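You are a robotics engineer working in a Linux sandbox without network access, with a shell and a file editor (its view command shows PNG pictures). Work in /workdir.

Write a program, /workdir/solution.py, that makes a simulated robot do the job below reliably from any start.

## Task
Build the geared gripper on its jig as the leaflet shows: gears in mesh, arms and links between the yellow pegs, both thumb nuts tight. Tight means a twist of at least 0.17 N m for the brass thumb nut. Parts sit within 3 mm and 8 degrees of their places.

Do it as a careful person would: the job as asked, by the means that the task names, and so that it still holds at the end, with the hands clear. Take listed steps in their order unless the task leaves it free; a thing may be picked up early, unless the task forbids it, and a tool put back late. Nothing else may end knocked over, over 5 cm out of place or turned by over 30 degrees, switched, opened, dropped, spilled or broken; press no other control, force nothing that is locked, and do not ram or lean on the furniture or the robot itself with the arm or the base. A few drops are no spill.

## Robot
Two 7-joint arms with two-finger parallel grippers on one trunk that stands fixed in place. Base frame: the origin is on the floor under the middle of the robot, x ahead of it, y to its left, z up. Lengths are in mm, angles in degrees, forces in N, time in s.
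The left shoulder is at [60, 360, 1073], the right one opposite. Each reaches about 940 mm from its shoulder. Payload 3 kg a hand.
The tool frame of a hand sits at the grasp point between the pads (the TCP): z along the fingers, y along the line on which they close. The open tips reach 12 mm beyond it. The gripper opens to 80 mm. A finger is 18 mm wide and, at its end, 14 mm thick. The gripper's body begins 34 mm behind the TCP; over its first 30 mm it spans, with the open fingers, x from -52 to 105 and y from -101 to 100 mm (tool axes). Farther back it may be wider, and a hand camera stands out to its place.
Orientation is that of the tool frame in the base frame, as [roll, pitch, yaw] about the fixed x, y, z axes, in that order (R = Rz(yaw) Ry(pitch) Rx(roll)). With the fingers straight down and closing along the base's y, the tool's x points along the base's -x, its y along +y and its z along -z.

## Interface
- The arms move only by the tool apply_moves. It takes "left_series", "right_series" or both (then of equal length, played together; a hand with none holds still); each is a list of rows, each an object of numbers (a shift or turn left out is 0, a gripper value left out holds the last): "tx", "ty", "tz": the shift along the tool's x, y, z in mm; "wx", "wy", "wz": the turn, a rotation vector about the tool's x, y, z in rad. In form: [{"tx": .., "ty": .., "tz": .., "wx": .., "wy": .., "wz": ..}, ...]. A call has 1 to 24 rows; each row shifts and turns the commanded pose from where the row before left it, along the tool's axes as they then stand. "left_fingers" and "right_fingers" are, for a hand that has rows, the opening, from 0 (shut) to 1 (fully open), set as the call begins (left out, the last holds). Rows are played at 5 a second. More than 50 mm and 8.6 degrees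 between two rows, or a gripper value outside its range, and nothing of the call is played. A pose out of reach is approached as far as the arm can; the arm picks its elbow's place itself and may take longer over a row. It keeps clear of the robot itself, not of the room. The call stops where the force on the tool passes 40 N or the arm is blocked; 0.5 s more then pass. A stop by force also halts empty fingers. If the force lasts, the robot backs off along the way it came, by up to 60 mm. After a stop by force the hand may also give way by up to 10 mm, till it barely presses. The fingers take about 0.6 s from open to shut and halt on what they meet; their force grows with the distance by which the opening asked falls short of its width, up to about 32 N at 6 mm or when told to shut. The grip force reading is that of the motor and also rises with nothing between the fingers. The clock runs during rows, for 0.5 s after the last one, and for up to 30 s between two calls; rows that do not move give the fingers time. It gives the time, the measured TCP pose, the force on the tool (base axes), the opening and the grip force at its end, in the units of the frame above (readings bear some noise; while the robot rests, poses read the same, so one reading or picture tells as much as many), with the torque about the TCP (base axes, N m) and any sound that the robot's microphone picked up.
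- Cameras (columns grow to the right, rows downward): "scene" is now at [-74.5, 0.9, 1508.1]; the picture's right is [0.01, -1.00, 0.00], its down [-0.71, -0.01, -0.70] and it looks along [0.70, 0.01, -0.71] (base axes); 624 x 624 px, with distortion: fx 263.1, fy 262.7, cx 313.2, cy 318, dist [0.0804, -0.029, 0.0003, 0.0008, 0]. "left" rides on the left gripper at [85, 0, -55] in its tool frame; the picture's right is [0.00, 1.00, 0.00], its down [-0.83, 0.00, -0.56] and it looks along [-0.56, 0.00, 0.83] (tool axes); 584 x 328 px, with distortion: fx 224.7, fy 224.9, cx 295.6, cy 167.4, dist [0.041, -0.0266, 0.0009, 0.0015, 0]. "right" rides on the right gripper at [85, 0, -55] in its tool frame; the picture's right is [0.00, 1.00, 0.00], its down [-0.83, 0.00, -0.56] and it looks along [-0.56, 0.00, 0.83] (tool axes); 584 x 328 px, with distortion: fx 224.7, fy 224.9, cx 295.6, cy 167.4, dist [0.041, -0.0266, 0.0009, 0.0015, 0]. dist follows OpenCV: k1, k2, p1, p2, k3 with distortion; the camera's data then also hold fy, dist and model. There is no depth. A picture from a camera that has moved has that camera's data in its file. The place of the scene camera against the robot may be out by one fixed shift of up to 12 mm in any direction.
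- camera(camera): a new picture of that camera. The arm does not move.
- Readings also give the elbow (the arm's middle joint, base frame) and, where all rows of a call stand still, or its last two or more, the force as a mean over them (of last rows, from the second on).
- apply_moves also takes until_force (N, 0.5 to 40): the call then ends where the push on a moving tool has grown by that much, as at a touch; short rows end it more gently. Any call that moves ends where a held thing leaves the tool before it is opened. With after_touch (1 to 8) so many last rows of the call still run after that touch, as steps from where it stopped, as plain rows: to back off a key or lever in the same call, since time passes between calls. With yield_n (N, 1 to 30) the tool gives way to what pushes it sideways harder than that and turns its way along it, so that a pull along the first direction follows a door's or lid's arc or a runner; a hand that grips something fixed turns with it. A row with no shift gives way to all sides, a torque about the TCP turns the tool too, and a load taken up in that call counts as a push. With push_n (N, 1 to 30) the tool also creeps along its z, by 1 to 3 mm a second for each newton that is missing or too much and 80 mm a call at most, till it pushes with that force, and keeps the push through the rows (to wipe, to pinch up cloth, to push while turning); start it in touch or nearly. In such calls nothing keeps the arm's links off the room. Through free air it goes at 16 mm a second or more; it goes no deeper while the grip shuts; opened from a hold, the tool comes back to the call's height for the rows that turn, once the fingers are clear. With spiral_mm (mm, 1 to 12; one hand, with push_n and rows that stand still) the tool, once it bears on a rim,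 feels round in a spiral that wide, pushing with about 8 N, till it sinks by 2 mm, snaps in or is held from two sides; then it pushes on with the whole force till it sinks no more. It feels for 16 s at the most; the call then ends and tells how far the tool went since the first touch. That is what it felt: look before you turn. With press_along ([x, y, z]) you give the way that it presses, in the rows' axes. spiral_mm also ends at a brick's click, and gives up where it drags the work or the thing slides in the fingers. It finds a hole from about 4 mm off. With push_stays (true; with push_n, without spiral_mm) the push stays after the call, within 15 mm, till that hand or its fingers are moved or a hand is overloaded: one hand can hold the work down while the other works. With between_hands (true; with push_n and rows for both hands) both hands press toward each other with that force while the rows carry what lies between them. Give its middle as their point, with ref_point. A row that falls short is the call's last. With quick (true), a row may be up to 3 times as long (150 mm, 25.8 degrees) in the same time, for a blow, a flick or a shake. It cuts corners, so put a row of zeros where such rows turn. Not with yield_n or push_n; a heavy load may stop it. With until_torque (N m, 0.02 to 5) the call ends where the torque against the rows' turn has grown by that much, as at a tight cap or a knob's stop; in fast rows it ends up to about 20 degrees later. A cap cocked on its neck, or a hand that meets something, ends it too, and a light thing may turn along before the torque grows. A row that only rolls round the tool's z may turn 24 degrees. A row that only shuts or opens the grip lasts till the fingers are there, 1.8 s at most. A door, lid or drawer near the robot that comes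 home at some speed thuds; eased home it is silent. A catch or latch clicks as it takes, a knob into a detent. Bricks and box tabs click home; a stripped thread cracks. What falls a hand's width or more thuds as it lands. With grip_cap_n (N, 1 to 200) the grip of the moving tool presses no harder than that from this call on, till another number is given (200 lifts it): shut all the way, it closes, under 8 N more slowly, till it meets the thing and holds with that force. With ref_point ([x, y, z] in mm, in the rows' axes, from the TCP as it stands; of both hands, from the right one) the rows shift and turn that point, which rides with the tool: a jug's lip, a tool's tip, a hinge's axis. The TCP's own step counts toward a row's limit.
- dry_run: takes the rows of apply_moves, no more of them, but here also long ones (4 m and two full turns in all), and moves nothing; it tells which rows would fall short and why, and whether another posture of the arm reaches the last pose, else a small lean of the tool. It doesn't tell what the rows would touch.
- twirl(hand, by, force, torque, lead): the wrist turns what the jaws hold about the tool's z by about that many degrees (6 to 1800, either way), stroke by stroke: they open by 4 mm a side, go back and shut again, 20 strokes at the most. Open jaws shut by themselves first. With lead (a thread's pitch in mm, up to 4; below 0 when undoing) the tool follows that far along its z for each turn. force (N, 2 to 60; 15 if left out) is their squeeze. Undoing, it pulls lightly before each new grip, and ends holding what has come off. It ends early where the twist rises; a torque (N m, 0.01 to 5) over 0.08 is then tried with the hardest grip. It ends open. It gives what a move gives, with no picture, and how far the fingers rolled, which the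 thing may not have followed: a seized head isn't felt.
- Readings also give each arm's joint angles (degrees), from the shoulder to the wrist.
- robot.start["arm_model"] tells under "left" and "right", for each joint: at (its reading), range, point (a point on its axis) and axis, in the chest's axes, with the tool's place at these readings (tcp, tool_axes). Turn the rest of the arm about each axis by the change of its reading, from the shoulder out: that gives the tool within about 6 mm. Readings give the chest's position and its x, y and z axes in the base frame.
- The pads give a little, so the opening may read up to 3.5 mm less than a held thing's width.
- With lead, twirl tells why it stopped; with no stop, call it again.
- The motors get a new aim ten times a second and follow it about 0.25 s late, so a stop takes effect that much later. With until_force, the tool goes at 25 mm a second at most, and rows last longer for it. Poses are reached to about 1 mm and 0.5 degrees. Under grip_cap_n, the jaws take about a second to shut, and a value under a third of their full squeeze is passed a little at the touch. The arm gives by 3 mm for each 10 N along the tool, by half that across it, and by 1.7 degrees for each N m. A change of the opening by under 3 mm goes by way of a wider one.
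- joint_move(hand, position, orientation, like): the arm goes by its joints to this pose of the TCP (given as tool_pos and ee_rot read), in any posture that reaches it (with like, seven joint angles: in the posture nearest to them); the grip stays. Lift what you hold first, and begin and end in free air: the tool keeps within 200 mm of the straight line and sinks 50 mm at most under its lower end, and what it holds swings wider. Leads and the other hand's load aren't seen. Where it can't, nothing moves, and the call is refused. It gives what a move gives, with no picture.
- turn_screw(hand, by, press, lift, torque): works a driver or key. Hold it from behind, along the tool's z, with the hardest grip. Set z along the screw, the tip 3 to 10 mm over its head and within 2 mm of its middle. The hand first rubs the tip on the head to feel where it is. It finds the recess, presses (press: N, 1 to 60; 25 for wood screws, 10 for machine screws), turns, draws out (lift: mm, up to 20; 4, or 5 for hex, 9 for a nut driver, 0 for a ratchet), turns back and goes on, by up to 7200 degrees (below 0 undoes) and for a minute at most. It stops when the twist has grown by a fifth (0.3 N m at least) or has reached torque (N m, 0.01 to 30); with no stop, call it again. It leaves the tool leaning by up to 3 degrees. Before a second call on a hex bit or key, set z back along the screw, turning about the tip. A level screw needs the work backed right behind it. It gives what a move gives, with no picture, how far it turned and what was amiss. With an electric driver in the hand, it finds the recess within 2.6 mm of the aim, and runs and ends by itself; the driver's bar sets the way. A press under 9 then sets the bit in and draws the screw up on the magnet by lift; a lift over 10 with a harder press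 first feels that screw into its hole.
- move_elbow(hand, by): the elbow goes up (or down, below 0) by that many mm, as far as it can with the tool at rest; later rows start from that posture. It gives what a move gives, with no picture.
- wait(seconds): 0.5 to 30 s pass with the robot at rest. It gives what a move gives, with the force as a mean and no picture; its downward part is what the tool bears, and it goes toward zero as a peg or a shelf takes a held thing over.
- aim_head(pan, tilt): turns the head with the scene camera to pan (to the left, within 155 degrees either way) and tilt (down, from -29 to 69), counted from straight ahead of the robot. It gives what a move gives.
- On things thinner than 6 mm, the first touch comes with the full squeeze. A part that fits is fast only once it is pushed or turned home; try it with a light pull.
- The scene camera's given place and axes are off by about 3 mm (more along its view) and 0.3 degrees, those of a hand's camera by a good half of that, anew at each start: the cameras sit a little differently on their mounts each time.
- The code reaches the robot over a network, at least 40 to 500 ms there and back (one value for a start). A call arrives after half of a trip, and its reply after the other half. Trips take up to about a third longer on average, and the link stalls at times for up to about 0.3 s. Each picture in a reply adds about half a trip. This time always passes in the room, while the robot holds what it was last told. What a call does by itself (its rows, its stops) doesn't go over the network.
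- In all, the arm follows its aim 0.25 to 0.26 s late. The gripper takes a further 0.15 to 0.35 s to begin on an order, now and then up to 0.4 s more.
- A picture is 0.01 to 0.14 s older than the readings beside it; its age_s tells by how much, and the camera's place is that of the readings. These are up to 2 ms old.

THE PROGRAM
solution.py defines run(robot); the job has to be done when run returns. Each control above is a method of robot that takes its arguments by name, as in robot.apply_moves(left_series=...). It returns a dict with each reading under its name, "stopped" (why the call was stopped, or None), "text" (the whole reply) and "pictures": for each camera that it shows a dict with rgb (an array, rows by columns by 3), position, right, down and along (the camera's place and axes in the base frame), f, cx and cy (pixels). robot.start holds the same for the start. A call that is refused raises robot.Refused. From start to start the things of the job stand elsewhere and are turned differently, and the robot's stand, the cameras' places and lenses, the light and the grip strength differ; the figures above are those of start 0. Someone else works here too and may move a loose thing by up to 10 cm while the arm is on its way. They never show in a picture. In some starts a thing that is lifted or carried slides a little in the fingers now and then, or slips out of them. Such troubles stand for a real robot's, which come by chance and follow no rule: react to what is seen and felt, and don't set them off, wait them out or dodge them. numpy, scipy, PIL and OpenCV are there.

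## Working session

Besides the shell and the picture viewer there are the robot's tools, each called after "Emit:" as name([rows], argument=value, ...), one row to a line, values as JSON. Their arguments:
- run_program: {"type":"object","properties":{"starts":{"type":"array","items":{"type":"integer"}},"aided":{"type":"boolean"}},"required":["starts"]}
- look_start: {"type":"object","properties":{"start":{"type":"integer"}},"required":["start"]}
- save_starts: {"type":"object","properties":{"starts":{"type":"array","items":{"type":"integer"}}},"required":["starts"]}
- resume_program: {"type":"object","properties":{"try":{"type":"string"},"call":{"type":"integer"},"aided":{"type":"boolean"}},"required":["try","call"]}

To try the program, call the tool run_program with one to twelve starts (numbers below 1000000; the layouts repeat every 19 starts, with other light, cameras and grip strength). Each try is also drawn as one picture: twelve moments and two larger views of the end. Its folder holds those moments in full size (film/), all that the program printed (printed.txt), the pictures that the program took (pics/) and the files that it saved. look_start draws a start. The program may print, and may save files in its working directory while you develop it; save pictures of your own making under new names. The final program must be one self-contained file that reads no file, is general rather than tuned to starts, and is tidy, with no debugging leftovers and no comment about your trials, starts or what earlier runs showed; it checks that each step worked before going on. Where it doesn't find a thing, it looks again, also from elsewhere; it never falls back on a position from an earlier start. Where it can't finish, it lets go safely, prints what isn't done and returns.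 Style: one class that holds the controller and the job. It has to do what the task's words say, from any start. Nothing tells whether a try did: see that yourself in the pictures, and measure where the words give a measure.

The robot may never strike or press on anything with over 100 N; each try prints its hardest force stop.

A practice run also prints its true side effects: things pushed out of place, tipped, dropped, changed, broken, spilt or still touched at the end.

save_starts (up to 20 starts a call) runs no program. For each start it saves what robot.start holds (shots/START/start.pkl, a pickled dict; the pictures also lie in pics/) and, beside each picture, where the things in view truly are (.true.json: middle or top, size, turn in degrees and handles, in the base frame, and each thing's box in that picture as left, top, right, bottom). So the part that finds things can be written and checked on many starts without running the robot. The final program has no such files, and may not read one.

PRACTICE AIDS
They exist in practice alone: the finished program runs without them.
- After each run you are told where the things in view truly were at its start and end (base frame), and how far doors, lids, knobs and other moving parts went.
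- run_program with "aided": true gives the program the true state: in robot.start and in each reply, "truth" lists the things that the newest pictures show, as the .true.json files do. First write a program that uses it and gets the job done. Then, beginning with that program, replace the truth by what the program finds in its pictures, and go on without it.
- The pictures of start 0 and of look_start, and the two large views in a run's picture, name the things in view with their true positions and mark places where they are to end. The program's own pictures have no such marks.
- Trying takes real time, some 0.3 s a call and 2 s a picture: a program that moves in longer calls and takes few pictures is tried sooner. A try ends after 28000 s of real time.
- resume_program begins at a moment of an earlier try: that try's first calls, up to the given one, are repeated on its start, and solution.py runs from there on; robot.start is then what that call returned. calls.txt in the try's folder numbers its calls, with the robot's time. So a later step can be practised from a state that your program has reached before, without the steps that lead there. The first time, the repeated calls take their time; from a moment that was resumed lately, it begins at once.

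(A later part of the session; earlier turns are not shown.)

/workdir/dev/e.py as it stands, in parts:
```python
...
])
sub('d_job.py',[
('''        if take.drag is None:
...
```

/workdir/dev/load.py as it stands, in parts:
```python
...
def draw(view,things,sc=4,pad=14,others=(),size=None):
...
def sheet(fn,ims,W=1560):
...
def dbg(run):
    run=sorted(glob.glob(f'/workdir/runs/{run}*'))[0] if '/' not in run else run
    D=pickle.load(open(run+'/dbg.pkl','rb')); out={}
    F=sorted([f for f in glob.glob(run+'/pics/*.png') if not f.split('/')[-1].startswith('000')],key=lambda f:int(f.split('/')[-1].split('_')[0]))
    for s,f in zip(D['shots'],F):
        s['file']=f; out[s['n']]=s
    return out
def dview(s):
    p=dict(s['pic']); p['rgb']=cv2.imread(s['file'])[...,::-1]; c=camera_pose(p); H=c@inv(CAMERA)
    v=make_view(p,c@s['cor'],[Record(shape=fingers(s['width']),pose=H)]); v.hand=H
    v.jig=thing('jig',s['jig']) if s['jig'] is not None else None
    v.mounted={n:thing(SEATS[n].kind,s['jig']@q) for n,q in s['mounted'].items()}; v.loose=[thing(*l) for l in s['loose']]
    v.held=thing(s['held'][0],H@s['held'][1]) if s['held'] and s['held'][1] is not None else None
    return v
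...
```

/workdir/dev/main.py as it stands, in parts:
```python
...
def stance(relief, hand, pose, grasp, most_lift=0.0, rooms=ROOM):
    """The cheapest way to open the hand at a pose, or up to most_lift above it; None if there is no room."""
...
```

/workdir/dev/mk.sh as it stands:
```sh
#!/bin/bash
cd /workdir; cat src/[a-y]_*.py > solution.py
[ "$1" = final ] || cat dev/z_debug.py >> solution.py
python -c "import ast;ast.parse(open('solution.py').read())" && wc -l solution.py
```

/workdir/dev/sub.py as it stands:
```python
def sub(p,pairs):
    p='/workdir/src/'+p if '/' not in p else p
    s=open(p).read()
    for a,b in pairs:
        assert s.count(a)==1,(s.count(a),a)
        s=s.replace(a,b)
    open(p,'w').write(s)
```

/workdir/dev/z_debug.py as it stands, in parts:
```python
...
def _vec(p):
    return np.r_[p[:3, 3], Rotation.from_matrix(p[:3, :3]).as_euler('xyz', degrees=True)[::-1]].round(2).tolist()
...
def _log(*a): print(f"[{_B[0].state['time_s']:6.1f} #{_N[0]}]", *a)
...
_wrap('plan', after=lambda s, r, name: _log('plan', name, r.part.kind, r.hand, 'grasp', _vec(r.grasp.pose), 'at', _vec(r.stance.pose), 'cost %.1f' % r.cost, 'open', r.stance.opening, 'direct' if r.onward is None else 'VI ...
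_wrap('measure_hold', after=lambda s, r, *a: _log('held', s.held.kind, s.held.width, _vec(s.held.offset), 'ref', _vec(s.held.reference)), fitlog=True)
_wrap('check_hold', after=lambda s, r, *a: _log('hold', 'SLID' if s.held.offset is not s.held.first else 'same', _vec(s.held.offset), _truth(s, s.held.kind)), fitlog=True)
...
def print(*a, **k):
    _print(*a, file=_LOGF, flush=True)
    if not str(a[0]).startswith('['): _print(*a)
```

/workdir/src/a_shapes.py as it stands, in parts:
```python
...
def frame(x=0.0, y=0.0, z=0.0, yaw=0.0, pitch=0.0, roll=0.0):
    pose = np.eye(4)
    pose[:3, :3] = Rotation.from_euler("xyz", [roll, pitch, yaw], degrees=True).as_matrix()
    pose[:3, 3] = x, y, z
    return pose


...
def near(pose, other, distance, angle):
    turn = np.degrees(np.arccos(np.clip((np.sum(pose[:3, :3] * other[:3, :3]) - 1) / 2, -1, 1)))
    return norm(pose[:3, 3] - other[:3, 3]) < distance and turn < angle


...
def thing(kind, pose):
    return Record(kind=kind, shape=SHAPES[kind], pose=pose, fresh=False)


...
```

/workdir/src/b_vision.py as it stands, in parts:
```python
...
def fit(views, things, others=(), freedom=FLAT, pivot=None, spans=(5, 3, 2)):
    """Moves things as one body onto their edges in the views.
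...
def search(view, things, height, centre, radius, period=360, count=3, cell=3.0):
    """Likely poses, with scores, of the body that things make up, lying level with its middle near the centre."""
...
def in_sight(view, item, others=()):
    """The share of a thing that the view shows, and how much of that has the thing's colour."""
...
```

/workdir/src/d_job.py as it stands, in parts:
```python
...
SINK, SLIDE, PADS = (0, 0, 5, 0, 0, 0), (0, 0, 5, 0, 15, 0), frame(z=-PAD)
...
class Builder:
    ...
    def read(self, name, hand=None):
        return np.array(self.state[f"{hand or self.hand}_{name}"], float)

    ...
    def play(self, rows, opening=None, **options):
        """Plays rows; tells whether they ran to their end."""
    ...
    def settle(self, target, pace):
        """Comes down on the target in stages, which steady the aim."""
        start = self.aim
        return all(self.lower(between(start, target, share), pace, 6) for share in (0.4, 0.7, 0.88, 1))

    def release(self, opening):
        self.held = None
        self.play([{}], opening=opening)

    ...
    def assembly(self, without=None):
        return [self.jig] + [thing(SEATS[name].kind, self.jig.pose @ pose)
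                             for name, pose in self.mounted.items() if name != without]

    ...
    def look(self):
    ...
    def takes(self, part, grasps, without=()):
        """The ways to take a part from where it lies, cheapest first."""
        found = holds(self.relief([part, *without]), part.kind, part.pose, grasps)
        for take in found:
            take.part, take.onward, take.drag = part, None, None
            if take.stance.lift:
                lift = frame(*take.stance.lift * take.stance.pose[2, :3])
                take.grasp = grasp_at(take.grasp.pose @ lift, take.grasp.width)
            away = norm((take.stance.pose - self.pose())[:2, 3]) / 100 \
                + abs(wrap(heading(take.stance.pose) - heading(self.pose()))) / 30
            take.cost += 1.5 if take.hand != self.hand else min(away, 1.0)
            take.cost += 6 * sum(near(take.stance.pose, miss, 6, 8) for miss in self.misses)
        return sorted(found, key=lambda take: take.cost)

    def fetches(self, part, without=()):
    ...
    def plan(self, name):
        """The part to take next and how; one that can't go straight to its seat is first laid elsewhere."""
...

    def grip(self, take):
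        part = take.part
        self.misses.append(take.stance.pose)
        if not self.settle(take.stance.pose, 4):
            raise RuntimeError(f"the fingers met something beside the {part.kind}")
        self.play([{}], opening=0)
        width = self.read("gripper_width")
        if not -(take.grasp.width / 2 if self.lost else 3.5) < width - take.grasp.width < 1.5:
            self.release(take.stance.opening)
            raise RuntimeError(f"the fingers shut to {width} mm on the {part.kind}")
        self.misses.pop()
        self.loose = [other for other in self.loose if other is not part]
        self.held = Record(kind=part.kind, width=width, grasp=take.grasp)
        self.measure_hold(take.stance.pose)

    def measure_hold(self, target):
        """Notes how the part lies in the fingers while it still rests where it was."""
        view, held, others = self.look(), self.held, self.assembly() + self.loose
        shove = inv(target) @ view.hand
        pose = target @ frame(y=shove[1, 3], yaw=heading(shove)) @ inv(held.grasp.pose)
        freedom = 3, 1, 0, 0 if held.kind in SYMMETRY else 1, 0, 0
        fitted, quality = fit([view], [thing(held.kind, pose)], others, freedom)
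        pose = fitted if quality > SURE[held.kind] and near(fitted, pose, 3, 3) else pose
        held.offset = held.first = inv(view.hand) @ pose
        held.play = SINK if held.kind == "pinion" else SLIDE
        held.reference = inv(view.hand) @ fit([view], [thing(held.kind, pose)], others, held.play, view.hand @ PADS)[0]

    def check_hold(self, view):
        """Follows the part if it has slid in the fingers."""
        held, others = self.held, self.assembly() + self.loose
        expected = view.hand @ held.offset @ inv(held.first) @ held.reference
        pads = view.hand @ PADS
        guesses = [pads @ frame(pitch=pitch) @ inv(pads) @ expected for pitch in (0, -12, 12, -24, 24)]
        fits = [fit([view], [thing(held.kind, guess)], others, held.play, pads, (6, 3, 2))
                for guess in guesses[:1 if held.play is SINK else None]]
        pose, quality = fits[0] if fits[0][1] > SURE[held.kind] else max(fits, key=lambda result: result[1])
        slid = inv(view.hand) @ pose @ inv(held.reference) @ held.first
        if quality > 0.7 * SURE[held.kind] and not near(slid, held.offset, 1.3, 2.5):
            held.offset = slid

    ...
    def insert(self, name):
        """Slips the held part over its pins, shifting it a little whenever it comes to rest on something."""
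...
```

```bash
cd /workdir/dev; cat > h2.py <<'E'
from load import *
import re
rows=[]
for f in sorted(glob.glob('/workdir/runs/02[4569]*/log.txt')+glob.glob('/workdir/runs/03*/log.txt')):
    run=f.rsplit('/',1)[0]; m=[]; resc=False; D=None; plan=''
    for l in open(f):
        if '] grip ' in l: resc=True
        if '] plan ' in l: plan=l.split('] ',1)[1].strip()
        r=re.search(r'#(\d+)\]    fit measure_hold (.*?) q ([\d.]+)',l)
        if r: m.append(float(r[3]))
        r=re.search(r'#(\d+)\] held (.*?) ([\d.]+) (\[.*?\])',l)
        if r:
            if not resc and m[0]<0.62:
                D=D or dbg(run); s=D.get(int(r[1]))
                if s:
                    v=dview(s); it=thing(r[2],v.hand@frame(*eval(r[4])))
                    st=in_sight(v,it,[v.jig,*v.mounted.values(),*v.loose])
                    print(run.split('/')[-1],r[1],r[2],'w',r[3],'q',m[0],st,plan[-30:], plan.split('grasp')[1].split(']')[0])
                    rows.append((m[0],draw(v,[it],sc=2)))
            m=[];resc=False
rows.sort(key=lambda r:r[0])
sheet('/tmp/h2.png',[r[1] for r in rows[:12]])
E
python h2.py
```

```text
024_start1 232 right jaw w 12.4 q 0.59 [0.99 0.89] ] cost 5.0 open 27.5 VIA TABLE  [72.0, 27.7, 24.17, 0.0, 0.0, 0.0
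024_start1 442 cover w 58.0 q 0.5 [1.   0.95] ] cost 0.1 open 71.2 VIA TABLE  [34.0, 0.0, 14.5, 0.0, 0.0, 0.0
024_start14 121 pinion w 10.6 q 0.5 [0.88 0.81] 0.0] cost 6.7 open 23.1 direct  [-3.79, -1.57, 26.33, 22.5, -20.0, 0.0
024_start18 217 left jaw w 12.3 q 0.47 [0.53 0.78] ] cost 0.0 open 25.0 VIA TABLE  [72.0, -27.7, 22.0, 180.0, 0.0, 0.0
024_start18 262 right jaw w 22.4 q 0.09 [0.99 0.67] ] cost 5.0 open 36.3 VIA TABLE  [72.0, 27.7, 24.93, 90.0, 0.0, 0.0
024_start23 286 left jaw w 12.1 q 0.58 [0.99 0.95] ] cost 0.0 open 25.0 VIA TABLE  [72.0, -27.7, 22.0, 0.0, 0.0, 0.0
025_start1 340 left jaw w 13.1 q 0.52 [0.74 0.71] 0.0] cost 0.0 open 27.2 direct  [16.88, -5.5, 14.5, -18.05, 0.0, 0.0
025_start11 307 left jaw w 13.1 q 0.24 [0.77 0.47] 0.0] cost 0.0 open 27.2 direct  [16.88, -5.5, 14.5, -18.05, 0.0, 0.0
025_start11 346 left jaw w 21.4 q 0.25 [0.57 0.64] ] cost 0.1 open 33.8 VIA TABLE  [72.0, -27.7, 22.0, -90.0, 0.0, 0.0
026_start19 137 pinion w 10.7 q 0.5 [0.79 0.86] 0.0] cost 0.0 open 23.1 direct  [0.0, 0.0, 25.0, 22.5, 0.0, 0.0
026_start19 234 right jaw w 13.8 q 0.59 [0.98 0.96] 0.0] cost 6.4 open 23.2 direct  [14.9, 4.85, 15.36, -161.95, 10.0, 0.0
026_start19 411 nut w 23.4 q 0.34 [0.96 0.76] 0.0] cost 0.5 open 37.0 direct  [0.0, 0.0, 19.5, 0.0, 0.0, 0.0
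026_start19 518 nut w 23.0 q 0.32 [0.96 0.8 ] 0.0] cost 0.6 open 37.0 direct  [0.0, 0.0, 19.5, 0.0, 0.0, 0.0
026_start20 285 right jaw w 12.4 q 0.48 [0.98 0.91] ] cost 6.0 open 23.5 VIA TABLE  [72.0, 27.7, 24.17, 0.0, 0.0, 0.0
026_start22 118 pinion w 11.0 q 0.57 [0.83 0.81] ] cost 4.8 open 19.5 VIA TABLE  [-3.08, -0.41, 24.14, 7.5, -15.0, 0.0
026_start24 265 right jaw w 21.7 q 0.2 [0.84 0.77] n 56.150000000000006 VIA TABLE  [72.0, 27.7, 23.47, -90.0, 0.0, 0.0
026_start28 125 pinion w 10.8 q 0.31 [0.79 0.6 ]  cost 10.1 open 80.0 VIA TABLE  [0.0, 0.0, 24.02, 22.5, 0.0, 0.0
026_start28 234 left jaw w 13.7 q 0.58 [0.97 0.9 ] ] cost 1.0 open 23.2 VIA TABLE  [30.43, -9.92, 14.5, 161.95, 0.0, 0.0
029_start29 129 pinion w 10.8 q 0.52 [0.81 0.78] 0.0] cost 3.4 open 23.1 direct  [-1.93, -0.8, 25.86, 22.5, -10.0, 0.0
029_start31 161 pinion w 10.6 q 0.52 [0.75 0.74] 0.0] cost 0.0 open 23.1 direct  [0.0, 0.0, 25.0, 22.5, 0.0, 0.0
029_start33 124 pinion w 10.5 q 0.41 [0.89 0.8 ] 0.0] cost 6.7 open 23.1 direct  [-3.79, -1.57, 26.33, 22.5, -20.0, 0.0
029_start33 401 nut w 23.4 q 0.22 [0.93 0.55] ] cost 6.1 open 37.0 VIA TABLE  [-3.11, 0.0, 17.86, 0.0, -15.0, 0.0
029_start35 465 nut w 24.4 q 0.46 [0.96 0.87] ] cost 4.0 open 37.0 VIA TABLE  [-3.11, 0.0, 15.64, 0.0, -15.0, 0.0
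029_start37 221 left jaw w 12.2 q 0.31 [0.52 0.81] ] cost 0.0 open 25.0 VIA TABLE  [72.0, -27.7, 22.0, 180.0, 0.0, 0.0
029_start37 239 left jaw w 13.4 q 0.6 [0.76 0.72] 0.0] cost 0.0 open 27.2 direct  [16.88, -5.5, 14.5, -18.05, 0.0, 0.0
030_start38 128 pinion w 10.6 q 0.6 [0.77 0.86] 0.0] cost 0.0 open 23.1 direct  [0.0, 0.0, 25.0, 22.5, 0.0, 0.0
030_start41 138 pinion w 11.0 q 0.44 [0.85 0.76] ] cost 4.8 open 19.5 VIA TABLE  [-3.08, -0.41, 24.14, 7.5, -15.0, 0.0
030_start43 168 pinion w 10.6 q 0.48 [0.83 0.9 ] 0.0] cost 4.4 open 19.1 direct  [-1.93, -0.8, 25.86, 22.5, -10.0, 0.0
030_start43 227 link w 12.3 q 0.59 [0.94 0.81] ] cost 0.0 open 25.4 VIA TABLE  [3.0, 0.0, 14.5, 0.0, 0.0, 0.0
030_start43 297 right jaw w 22.0 q 0.15 [0.84 0.81] n 56.150000000000006 VIA TABLE  [72.0, 27.7, 23.47, -90.0, 0.0, 0.0
030_start46 122 pinion w 10.4 q 0.44 [0.74 0.83] 0.0] cost 0.0 open 23.1 direct  [0.0, 0.0, 25.0, 22.5, 0.0, 0.0
030_start47 134 pinion w 10.8 q 0.28 [0.74 0.67]  cost 10.6 open 78.0 VIA TABLE  [0.0, 0.0, 23.0, 22.5, 0.0, 0.0
030_start47 267 left jaw w 21.7 q 0.16 [0.84 0.81]  cost 2.5 open 35.05 VIA TABLE  [72.0, -27.7, 23.47, 90.0, 0.0, 0.0
030_start48 125 pinion w 10.8 q 0.38 [0.83 0.85] 0.0] cost 3.4 open 23.1 direct  [-1.93, -0.8, 25.86, 22.5, -10.0, 0.0
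030_start49 247 left jaw w 13.7 q 0.1 [0.79 0.65] 0.0] cost 0.0 open 27.2 direct  [16.88, -5.5, 14.5, -18.05, 0.0, 0.0
```

View /tmp/h2.png

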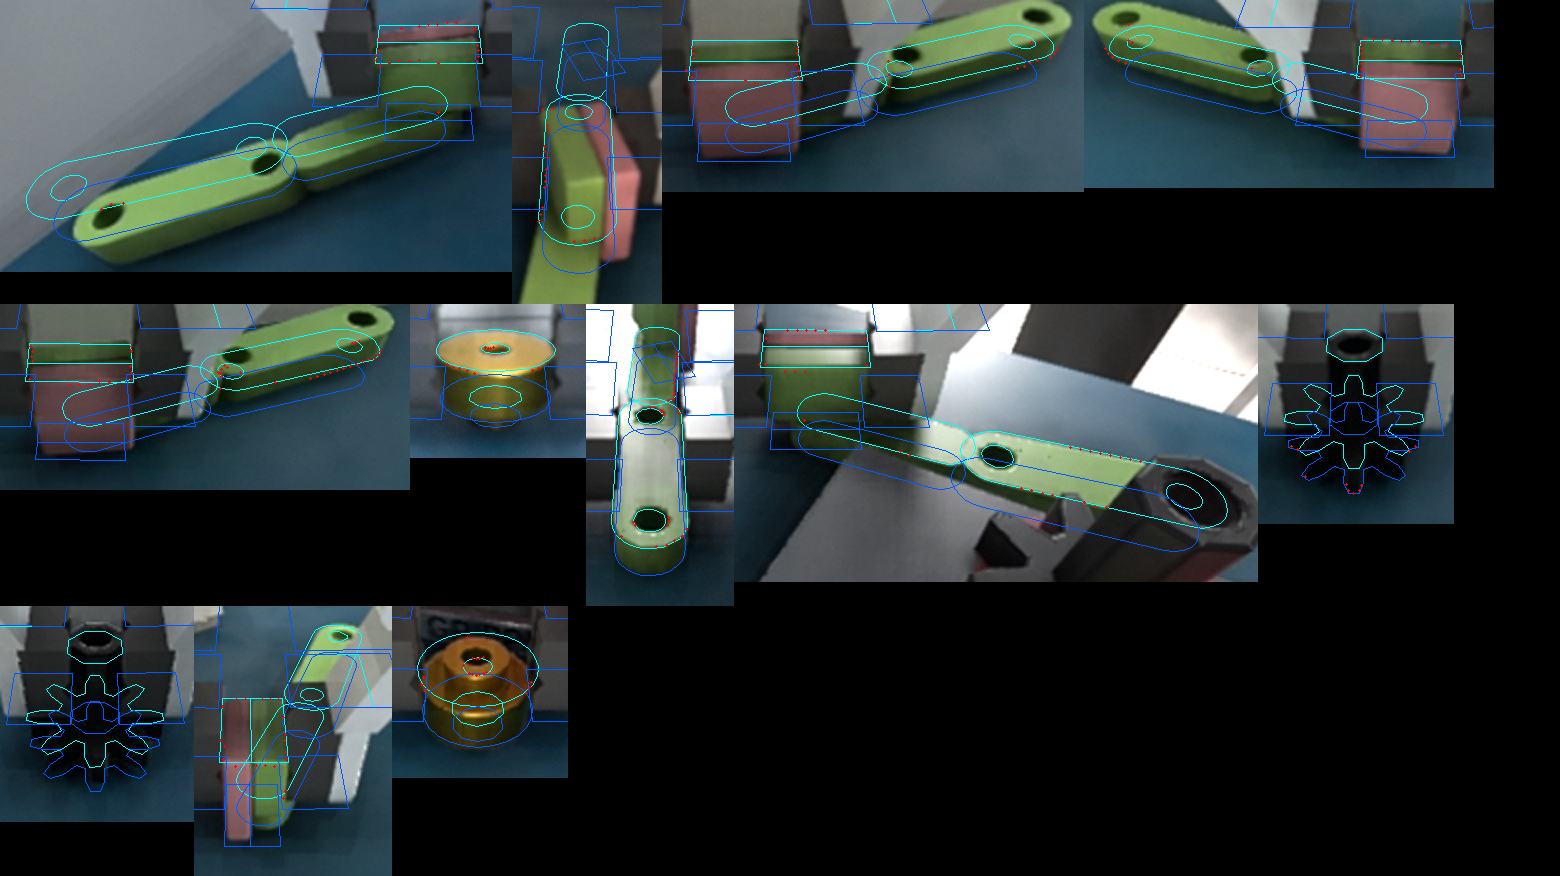

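```bash
cd /workdir/dev; cat > h3.py <<'E'
from load import *
import re
ims=[]
for run,n in [('029_start30',242),('030_start42',315),('024_start21',215),('025_start21',74),('026_start19',164),('026_start28',214),('029_start31',216),('026_start25',246)]:
    D=dbg(run); v=dview(D[n]); it=v.held; pads=v.hand@PADS; others=[v.jig,*v.mounted.values(),*v.loose]
    res=[]
    for p in (0,-12,12,-24,24,-36,36,-48,48):
        g=pads@frame(pitch=p)@inv(pads)@it.pose
        pose,q=fit([v],[thing(it.kind,g)],others,SLIDE,pads,(6,3,2)); res.append((q,p,pose))
    print(run,n,it.kind,[(p,round(q,2)) for q,p,_ in res])
    b=max(res,key=lambda r:r[0]); ims.append(draw(v,[thing(it.kind,b[2])],sc=2,pad=50))
sheet('/tmp/h3.png',ims)
E
python h3.py
```

```text
029_start30 242 right jaw [(0, np.float64(0.15)), (-12, np.float64(0.11)), (12, np.float64(0.02)), (-24, np.float64(0.08)), (24, np.float64(0.0)), (-36, np.float64(0.04)), (36, np.float64(0.01)), (-48, np.float64(0.07)), (48, np.float64(0.0))]
030_start42 315 right jaw [(0, np.float64(0.15)), (-12, np.float64(0.2)), (12, np.float64(0.14)), (-24, np.float64(0.13)), (24, np.float64(0.17)), (-36, np.float64(0.14)), (36, np.float64(0.4)), (-48, np.float64(0.14)), (48, np.float64(0.15))]
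024_start21 215 left jaw [(0, np.float64(0.29)), (-12, np.float64(0.18)), (12, np.float64(0.33)), (-24, np.float64(0.1)), (24, np.float64(0.59)), (-36, np.float64(0.09)), (36, np.float64(0.12)), (-48, np.float64(0.07)), (48, np.float64(0.28))]
025_start21 74 gear arm [(0, np.float64(0.24)), (-12, np.float64(0.72)), (12, np.float64(0.17)), (-24, np.float64(0.72)), (24, np.float64(0.18)), (-36, np.float64(0.72)), (36, np.float64(0.04)), (-48, np.float64(0.72)), (48, np.float64(0.08))]
026_start19 164 link [(0, np.float64(0.3)), (-12, np.float64(0.21)), (12, np.float64(0.28)), (-24, np.float64(0.21)), (24, np.float64(0.22)), (-36, np.float64(0.21)), (36, np.float64(0.08)), (-48, np.float64(0.13)), (48, np.float64(0.11))]
026_start28 214 link [(0, np.float64(0.22)), (-12, np.float64(0.17)), (12, np.float64(0.26)), (-24, np.float64(0.16)), (24, np.float64(0.18)), (-36, np.float64(0.23)), (36, np.float64(0.11)), (-48, np.float64(0.18)), (48, np.float64(0.15))]
029_start31 216 link [(0, np.float64(0.38)), (-12, np.float64(0.33)), (12, np.float64(0.34)), (-24, np.float64(0.33)), (24, np.float64(0.29)), (-36, np.float64(0.34)), (36, np.float64(0.0)), (-48, np.float64(0.11)), (48, np.float64(0.18))]
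026_start25 246 left jaw [(0, np.float64(0.24)), (-12, np.float64(0.22)), (12, np.float64(0.48)), (-24, np.float64(0.19)), (24, np.float64(0.23)), (-36, np.float64(0.19)), (36, np.float64(0.42)), (-48, np.float64(0.1)), (48, np.float64(0.16))]
```

View /tmp/h3.png

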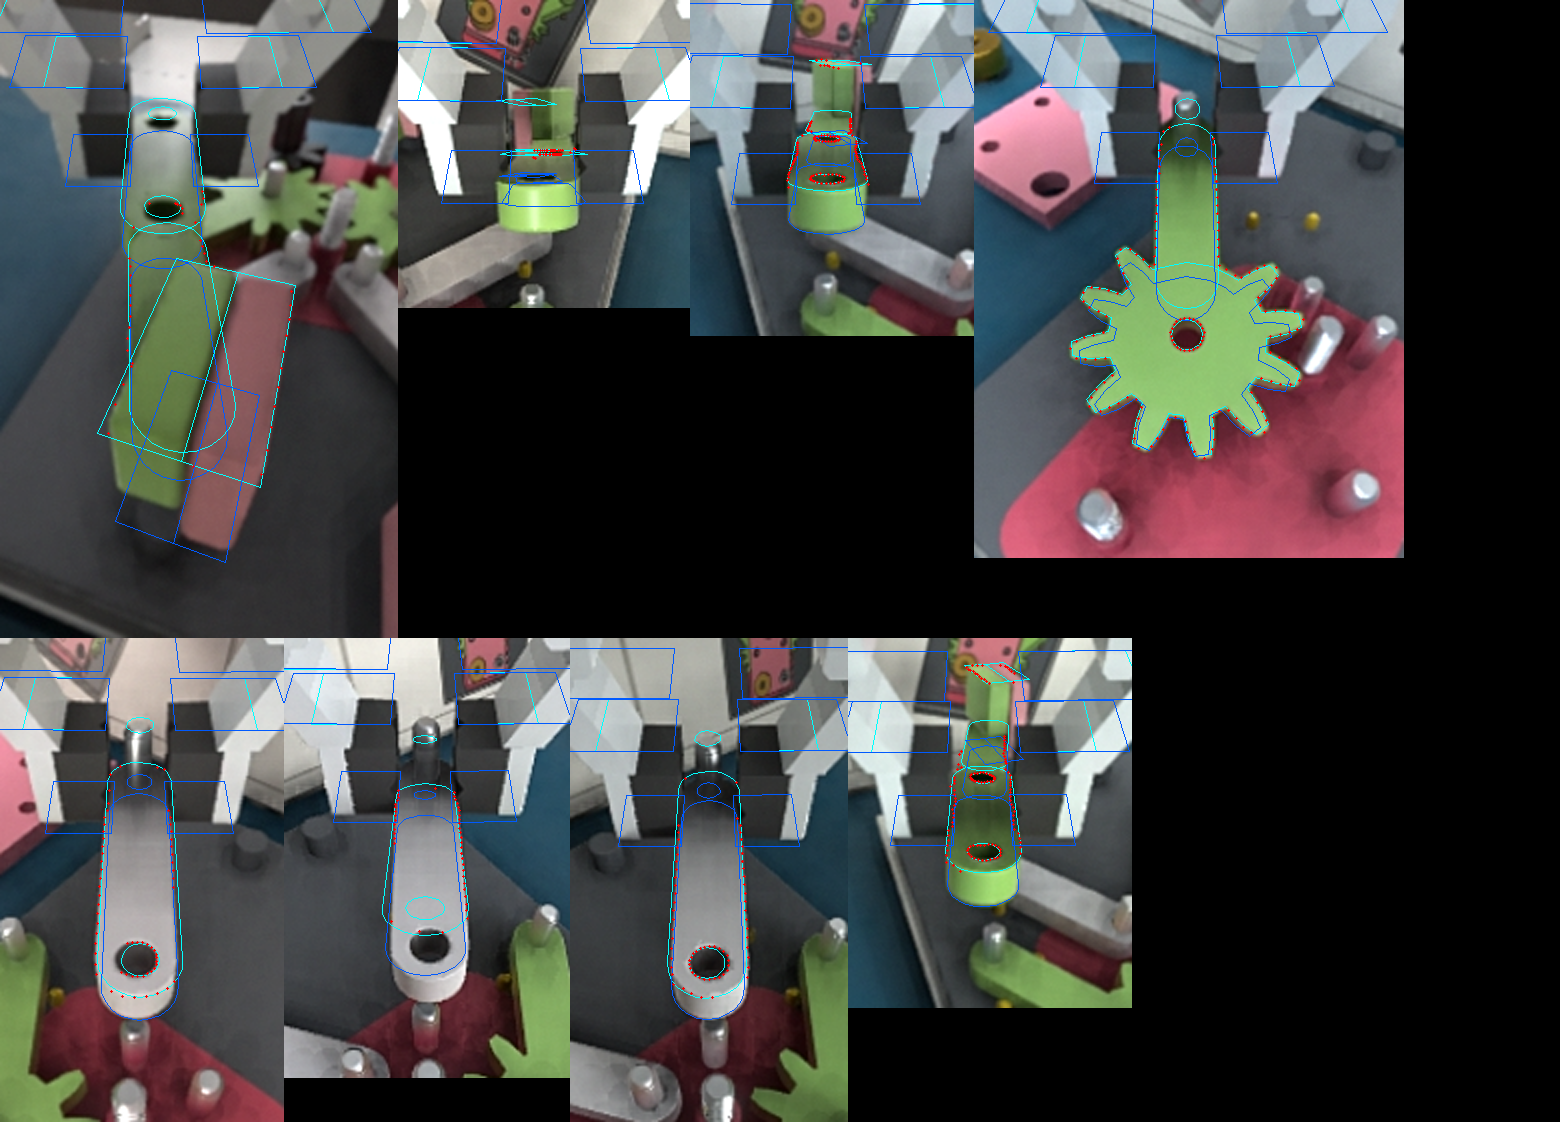

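```bash
cd /workdir/dev; cat > /tmp/ed.py <<'E'
import sys; sys.path.insert(0,'/workdir/dev')
from sub import sub
sub('d_job.py',[
('''    def grip(self, take):
        part = take.part
        self.misses.append(take.stance.pose)
        if not self.settle(take.stance.pose, 4):
            raise RuntimeError(f"the fingers met something beside the {part.kind}")
        self.play([{}], opening=0)
        width = self.read("gripper_width")
        if not -(take.grasp.width / 2 if self.lost else 3.5) < width - take.grasp.width < 1.5:
            self.release(take.stance.opening)
            raise RuntimeError(f"the fingers shut to {width} mm on the {part.kind}")
        self.misses.pop()
        self.loose = [other for other in self.loose if other is not part]
        self.held = Record(kind=part.kind, width=width, grasp=take.grasp)
        self.measure_hold(take.stance.pose)

    def measure_hold(self, target):
        """Notes how the part lies in the fingers while it still rests where it was."""
        view, held, others = self.look(), self.held, self.assembly() + self.loose
''','''    def grip(self, take):
        """Shuts the fingers on a part, and lets go again if it is not between them as planned."""
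        part, target = take.part, take.stance.pose
        must_show = take.onward is None and not self.lost and not self.misses_at(target)
        self.misses.append(target)
        if not self.settle(target, 4):
            raise RuntimeError(f"the fingers met something beside the {part.kind}")
        self.play([{}], opening=0)
        held = Record(kind=part.kind, width=self.read("gripper_width"), grasp=take.grasp)
        rest = [other for other in self.loose if other is not part]
        felt = -(take.grasp.width / 2 if self.lost else 3.5) < held.width - take.grasp.width < 1.5
        if not felt or self.measure_hold(held, target, rest) < 0.15 and must_show:
            self.release(take.stance.opening)
            raise RuntimeError(f"the fingers, {held.width} mm apart, do not hold the {part.kind} as planned")
        self.misses.pop()
        self.loose, self.held = rest, held

    def measure_hold(self, held, target, rest):
        """Notes how a part lies in the fingers while it still rests where it was; tells how well it shows there."""
        view, others = self.look(), self.assembly() + rest
'''),
('''view.hand @ PADS)[0]

''','''view.hand @ PADS)[0]
        return quality

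'''),
('(0, -12, 12, -24, 24)','(0, -12, 12, -24, 24, -36, 36)'),
('''            take.cost += 6 * sum(near(take.stance.pose, miss, 6, 8) for miss in self.misses)
        return sorted(found, key=lambda take: take.cost)
''','''            take.cost += 6 * self.misses_at(take.stance.pose)
        return sorted(found, key=lambda take: take.cost)

    def misses_at(self, pose):
        return sum(near(pose, miss, 6, 8) for miss in self.misses)
'''),
])
E
python /tmp/ed.py
python - <<'E'
p='/workdir/dev/z_debug.py'; s=open(p).read()
s=s.replace("lambda s, r, *a: _log('held', s.held.kind, s.held.width, _vec(s.held.offset), 'ref', _vec(s.held.reference))","lambda s, r, h, *a: _log('held', h.kind, h.width, _vec(h.offset), 'ref', _vec(h.reference))")
open(p,'w').write(s)
E
cd /workdir; awk 'length>120' src/*.py; diff -r src src_028; (cd dev; python pl.py | tail -8; python v5.py | tail -8)
```

```text
diff -r src/a_shapes.py src_028/a_shapes.py
43a44,47
> def on_side(pose):
>     return abs(lean(pose) - 90) < 40
> 
> 
diff -r src/b_vision.py src_028/b_vision.py
77,81d76
< def askew(item):
<     """Whether a thing leans so much that only its outline shows well; bright brass mirrors its surroundings."""
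<     return abs(lean(item.pose) - 90) < (75 if item.kind == "nut" else 40)
< 
< 
100,101c95
<         tone = "brassy" if solid.colour == "brass" and askew(item) else solid.colour
<         whole = tone == "black" or askew(item)
---
>         whole = solid.colour == "black" or on_side(item.pose)
119a114
>         tone = "brassy" if whole and solid.colour == "brass" else solid.colour
354c349
<             quality *= 0.9 if askew(thing(kind, pose)) else 1
---
>             quality *= 0.9 if on_side(pose) else 1
366c361
<     if askew(nut):
---
>     if on_side(nut.pose):
diff -r src/d_job.py src_028/d_job.py
395c395
<             take.cost += 6 * self.misses_at(take.stance.pose)
---
>             take.cost += 6 * sum(near(take.stance.pose, miss, 6, 8) for miss in self.misses)
398,400d397
<     def misses_at(self, pose):
<         return sum(near(pose, miss, 6, 8) for miss in self.misses)
< 
523,527c520,522
<         """Shuts the fingers on a part, and lets go again if it is not between them as planned."""
<         part, target = take.part, take.stance.pose
<         must_show = take.onward is None and not self.lost and not self.misses_at(target)
<         self.misses.append(target)
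<         if not self.settle(target, 4):
---
>         part = take.part
>         self.misses.append(take.stance.pose)
>         if not self.settle(take.stance.pose, 4):
530,533c525,526
<         held = Record(kind=part.kind, width=self.read("gripper_width"), grasp=take.grasp)
<         rest = [other for other in self.loose if other is not part]
<         felt = -(take.grasp.width / 2 if self.lost else 3.5) < held.width - take.grasp.width < 1.5
<         if not felt or self.measure_hold(held, target, rest) < 0.15 and must_show:
---
>         width = self.read("gripper_width")
>         if not -(take.grasp.width / 2 if self.lost else 3.5) < width - take.grasp.width < 1.5:
535c528
<             raise RuntimeError(f"the fingers, {held.width} mm apart, do not hold the {part.kind} as planned")
---
>             raise RuntimeError(f"the fingers shut to {width} mm on the {part.kind}")
537,541c530,536
<         self.loose, self.held = rest, held
< 
<     def measure_hold(self, held, target, rest):
<         """Notes how a part lies in the fingers while it still rests where it was; tells how well it shows there."""
<         view, others = self.look(), self.assembly() + rest
---
>         self.loose = [other for other in self.loose if other is not part]
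>         self.held = Record(kind=part.kind, width=width, grasp=take.grasp)
>         self.measure_hold(take.stance.pose)
> 
>     def measure_hold(self, target):
>         """Notes how the part lies in the fingers while it still rests where it was."""
>         view, held, others = self.look(), self.held, self.assembly() + self.loose
550d544
<         return quality
557c551
<         guesses = [pads @ frame(pitch=pitch) @ inv(pads) @ expected for pitch in (0, -12, 12, -24, 24, -36, 36)]
---
>         guesses = [pads @ frame(pitch=pitch) @ inv(pads) @ expected for pitch in (0, -12, 12, -24, 24)]
570,571c564,565
<             tilted = laying(held.kind, grasp)
<             options = (grasp, onward), (grasp, ()), (tilted, (), 52), (tilted, ())
---
>             askew = laying(held.kind, grasp)
>             options = (grasp, onward), (grasp, ()), (askew, (), 52), (askew, ())
670,671c664,665
<             turned = abs(wrap(heading(off), SYMMETRY.get(item.kind, 360))) > (7.5 if item.kind in SYMMETRY else 3)
<             if quality > SURE[item.kind] and shown > 0.5 and norm(off[:2, 3]) < 2.2 and not turned:
---
>             askew = abs(wrap(heading(off), SYMMETRY.get(item.kind, 360))) > (7.5 if item.kind in SYMMETRY else 3)
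>             if quality > SURE[item.kind] and shown > 0.5 and norm(off[:2, 3]) < 2.2 and not askew:
11 [717. -10.] l4 l3 l1 l2 r5{link w13 o55 p0 r0}>r2 r1 r8 l4 l1s29 l1s29
12 [667. -10.] r3 l4 r4{right jaw w13 o19 p0 r0}>r13{pinion w80 o80 p0 r0}DRAG[-70.   0.]r0 r2 r2 l2 r6 l2 l1s29 l1s29
13 [717. -60.] r3 l5 r2{pinion w12 o24 p0 r0}>r1 r2 r2 r1 r1{right jaw w13 o25 p0 r0}>r1 l11{cover w59 o80 p-15 r0}>l1 l1s29 l7{nut w25 o80 p0 r0}>l1s29
14 [667. -60.] r3 r3 l8 r2 r2 r1 r7 l2 l1s29 l7{nut w25 o37 p-15 r0}>l1s29
15 [667. -10.] r3 l4 l1 l2 l2 l1 r2{right jaw w13 o25 p0 r0}>r1 l2 l1s29 l1s29
16 [667. -60.] r3 r3 r8 r2 r2 r1 r5{right jaw w13 o25 p-15 r0}>r1 r2 l2s29 l4{nut w25 o37 p-15 r0}>l1s29
17 [667. -60.] r3 r3 r1 r2 r2 r1{left jaw w13 o25 p0 r0}>r1 r7 r1 l2s29 l1s29
18 [667. -10.] r3 l4 l1 l2 l2 r2{left jaw w13 o25 p0 r0}>r1 l6{right jaw w22 o36 p0 r10}>l1 l1 l1s29 l6{nut w25 o33 p15 r-0}>l1s29
== nut 75 pct 0/5/50 sight,share: [[0.79, 1.0, 1.0], [0.5, 0.54, 0.7]]
 bad 18 miss 0
    009_start10 left_sur0 nut det 1.00 0.68 331.42 0.39 7.39 [714. 230.]
    009_start10 left_sur3 nut det 1.00 0.72 280.18 0.39 7.15 [714. 230.]
    009_start10 left_sur4 nut det 1.00 0.65 394.17 0.31 6.26 [752. 159.]
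    009_start13 left_sur1 nut det 1.00 0.67 297.57 0.29 6.14 [812. 191.]
    009_start13 left_sur2 nut det 1.00 0.77 239.31 0.50 6.99 [727. 162.]
    009_start13 left_sur2 nut det 1.00 0.68 274.31 0.50 6.91 [812. 191.]
```

```bash
cd /workdir; dev/mk.sh final; rm -rf src_031; cp -r src src_031; python -m pyflakes solution.py 2>&1 | head; grep -n -i -E "debug|trial|start [0-9]|open\(|pickle|truth" solution.py
```

```text
1770 solution.py
python3.13: No module named pyflakes
375:        def errors(trial):
376:            step = change(trial) @ inv(current)
614:    def jig_pose(trial):
615:        return jig @ frame(*trial[6:8], 0, trial[8])
617:    def errors(trial):
619:            view.pose = pose @ frame(*trial[:6])
620:        return np.concatenate([edge_errors(view, found, jig_pose(trial) @ inv(guess))
```

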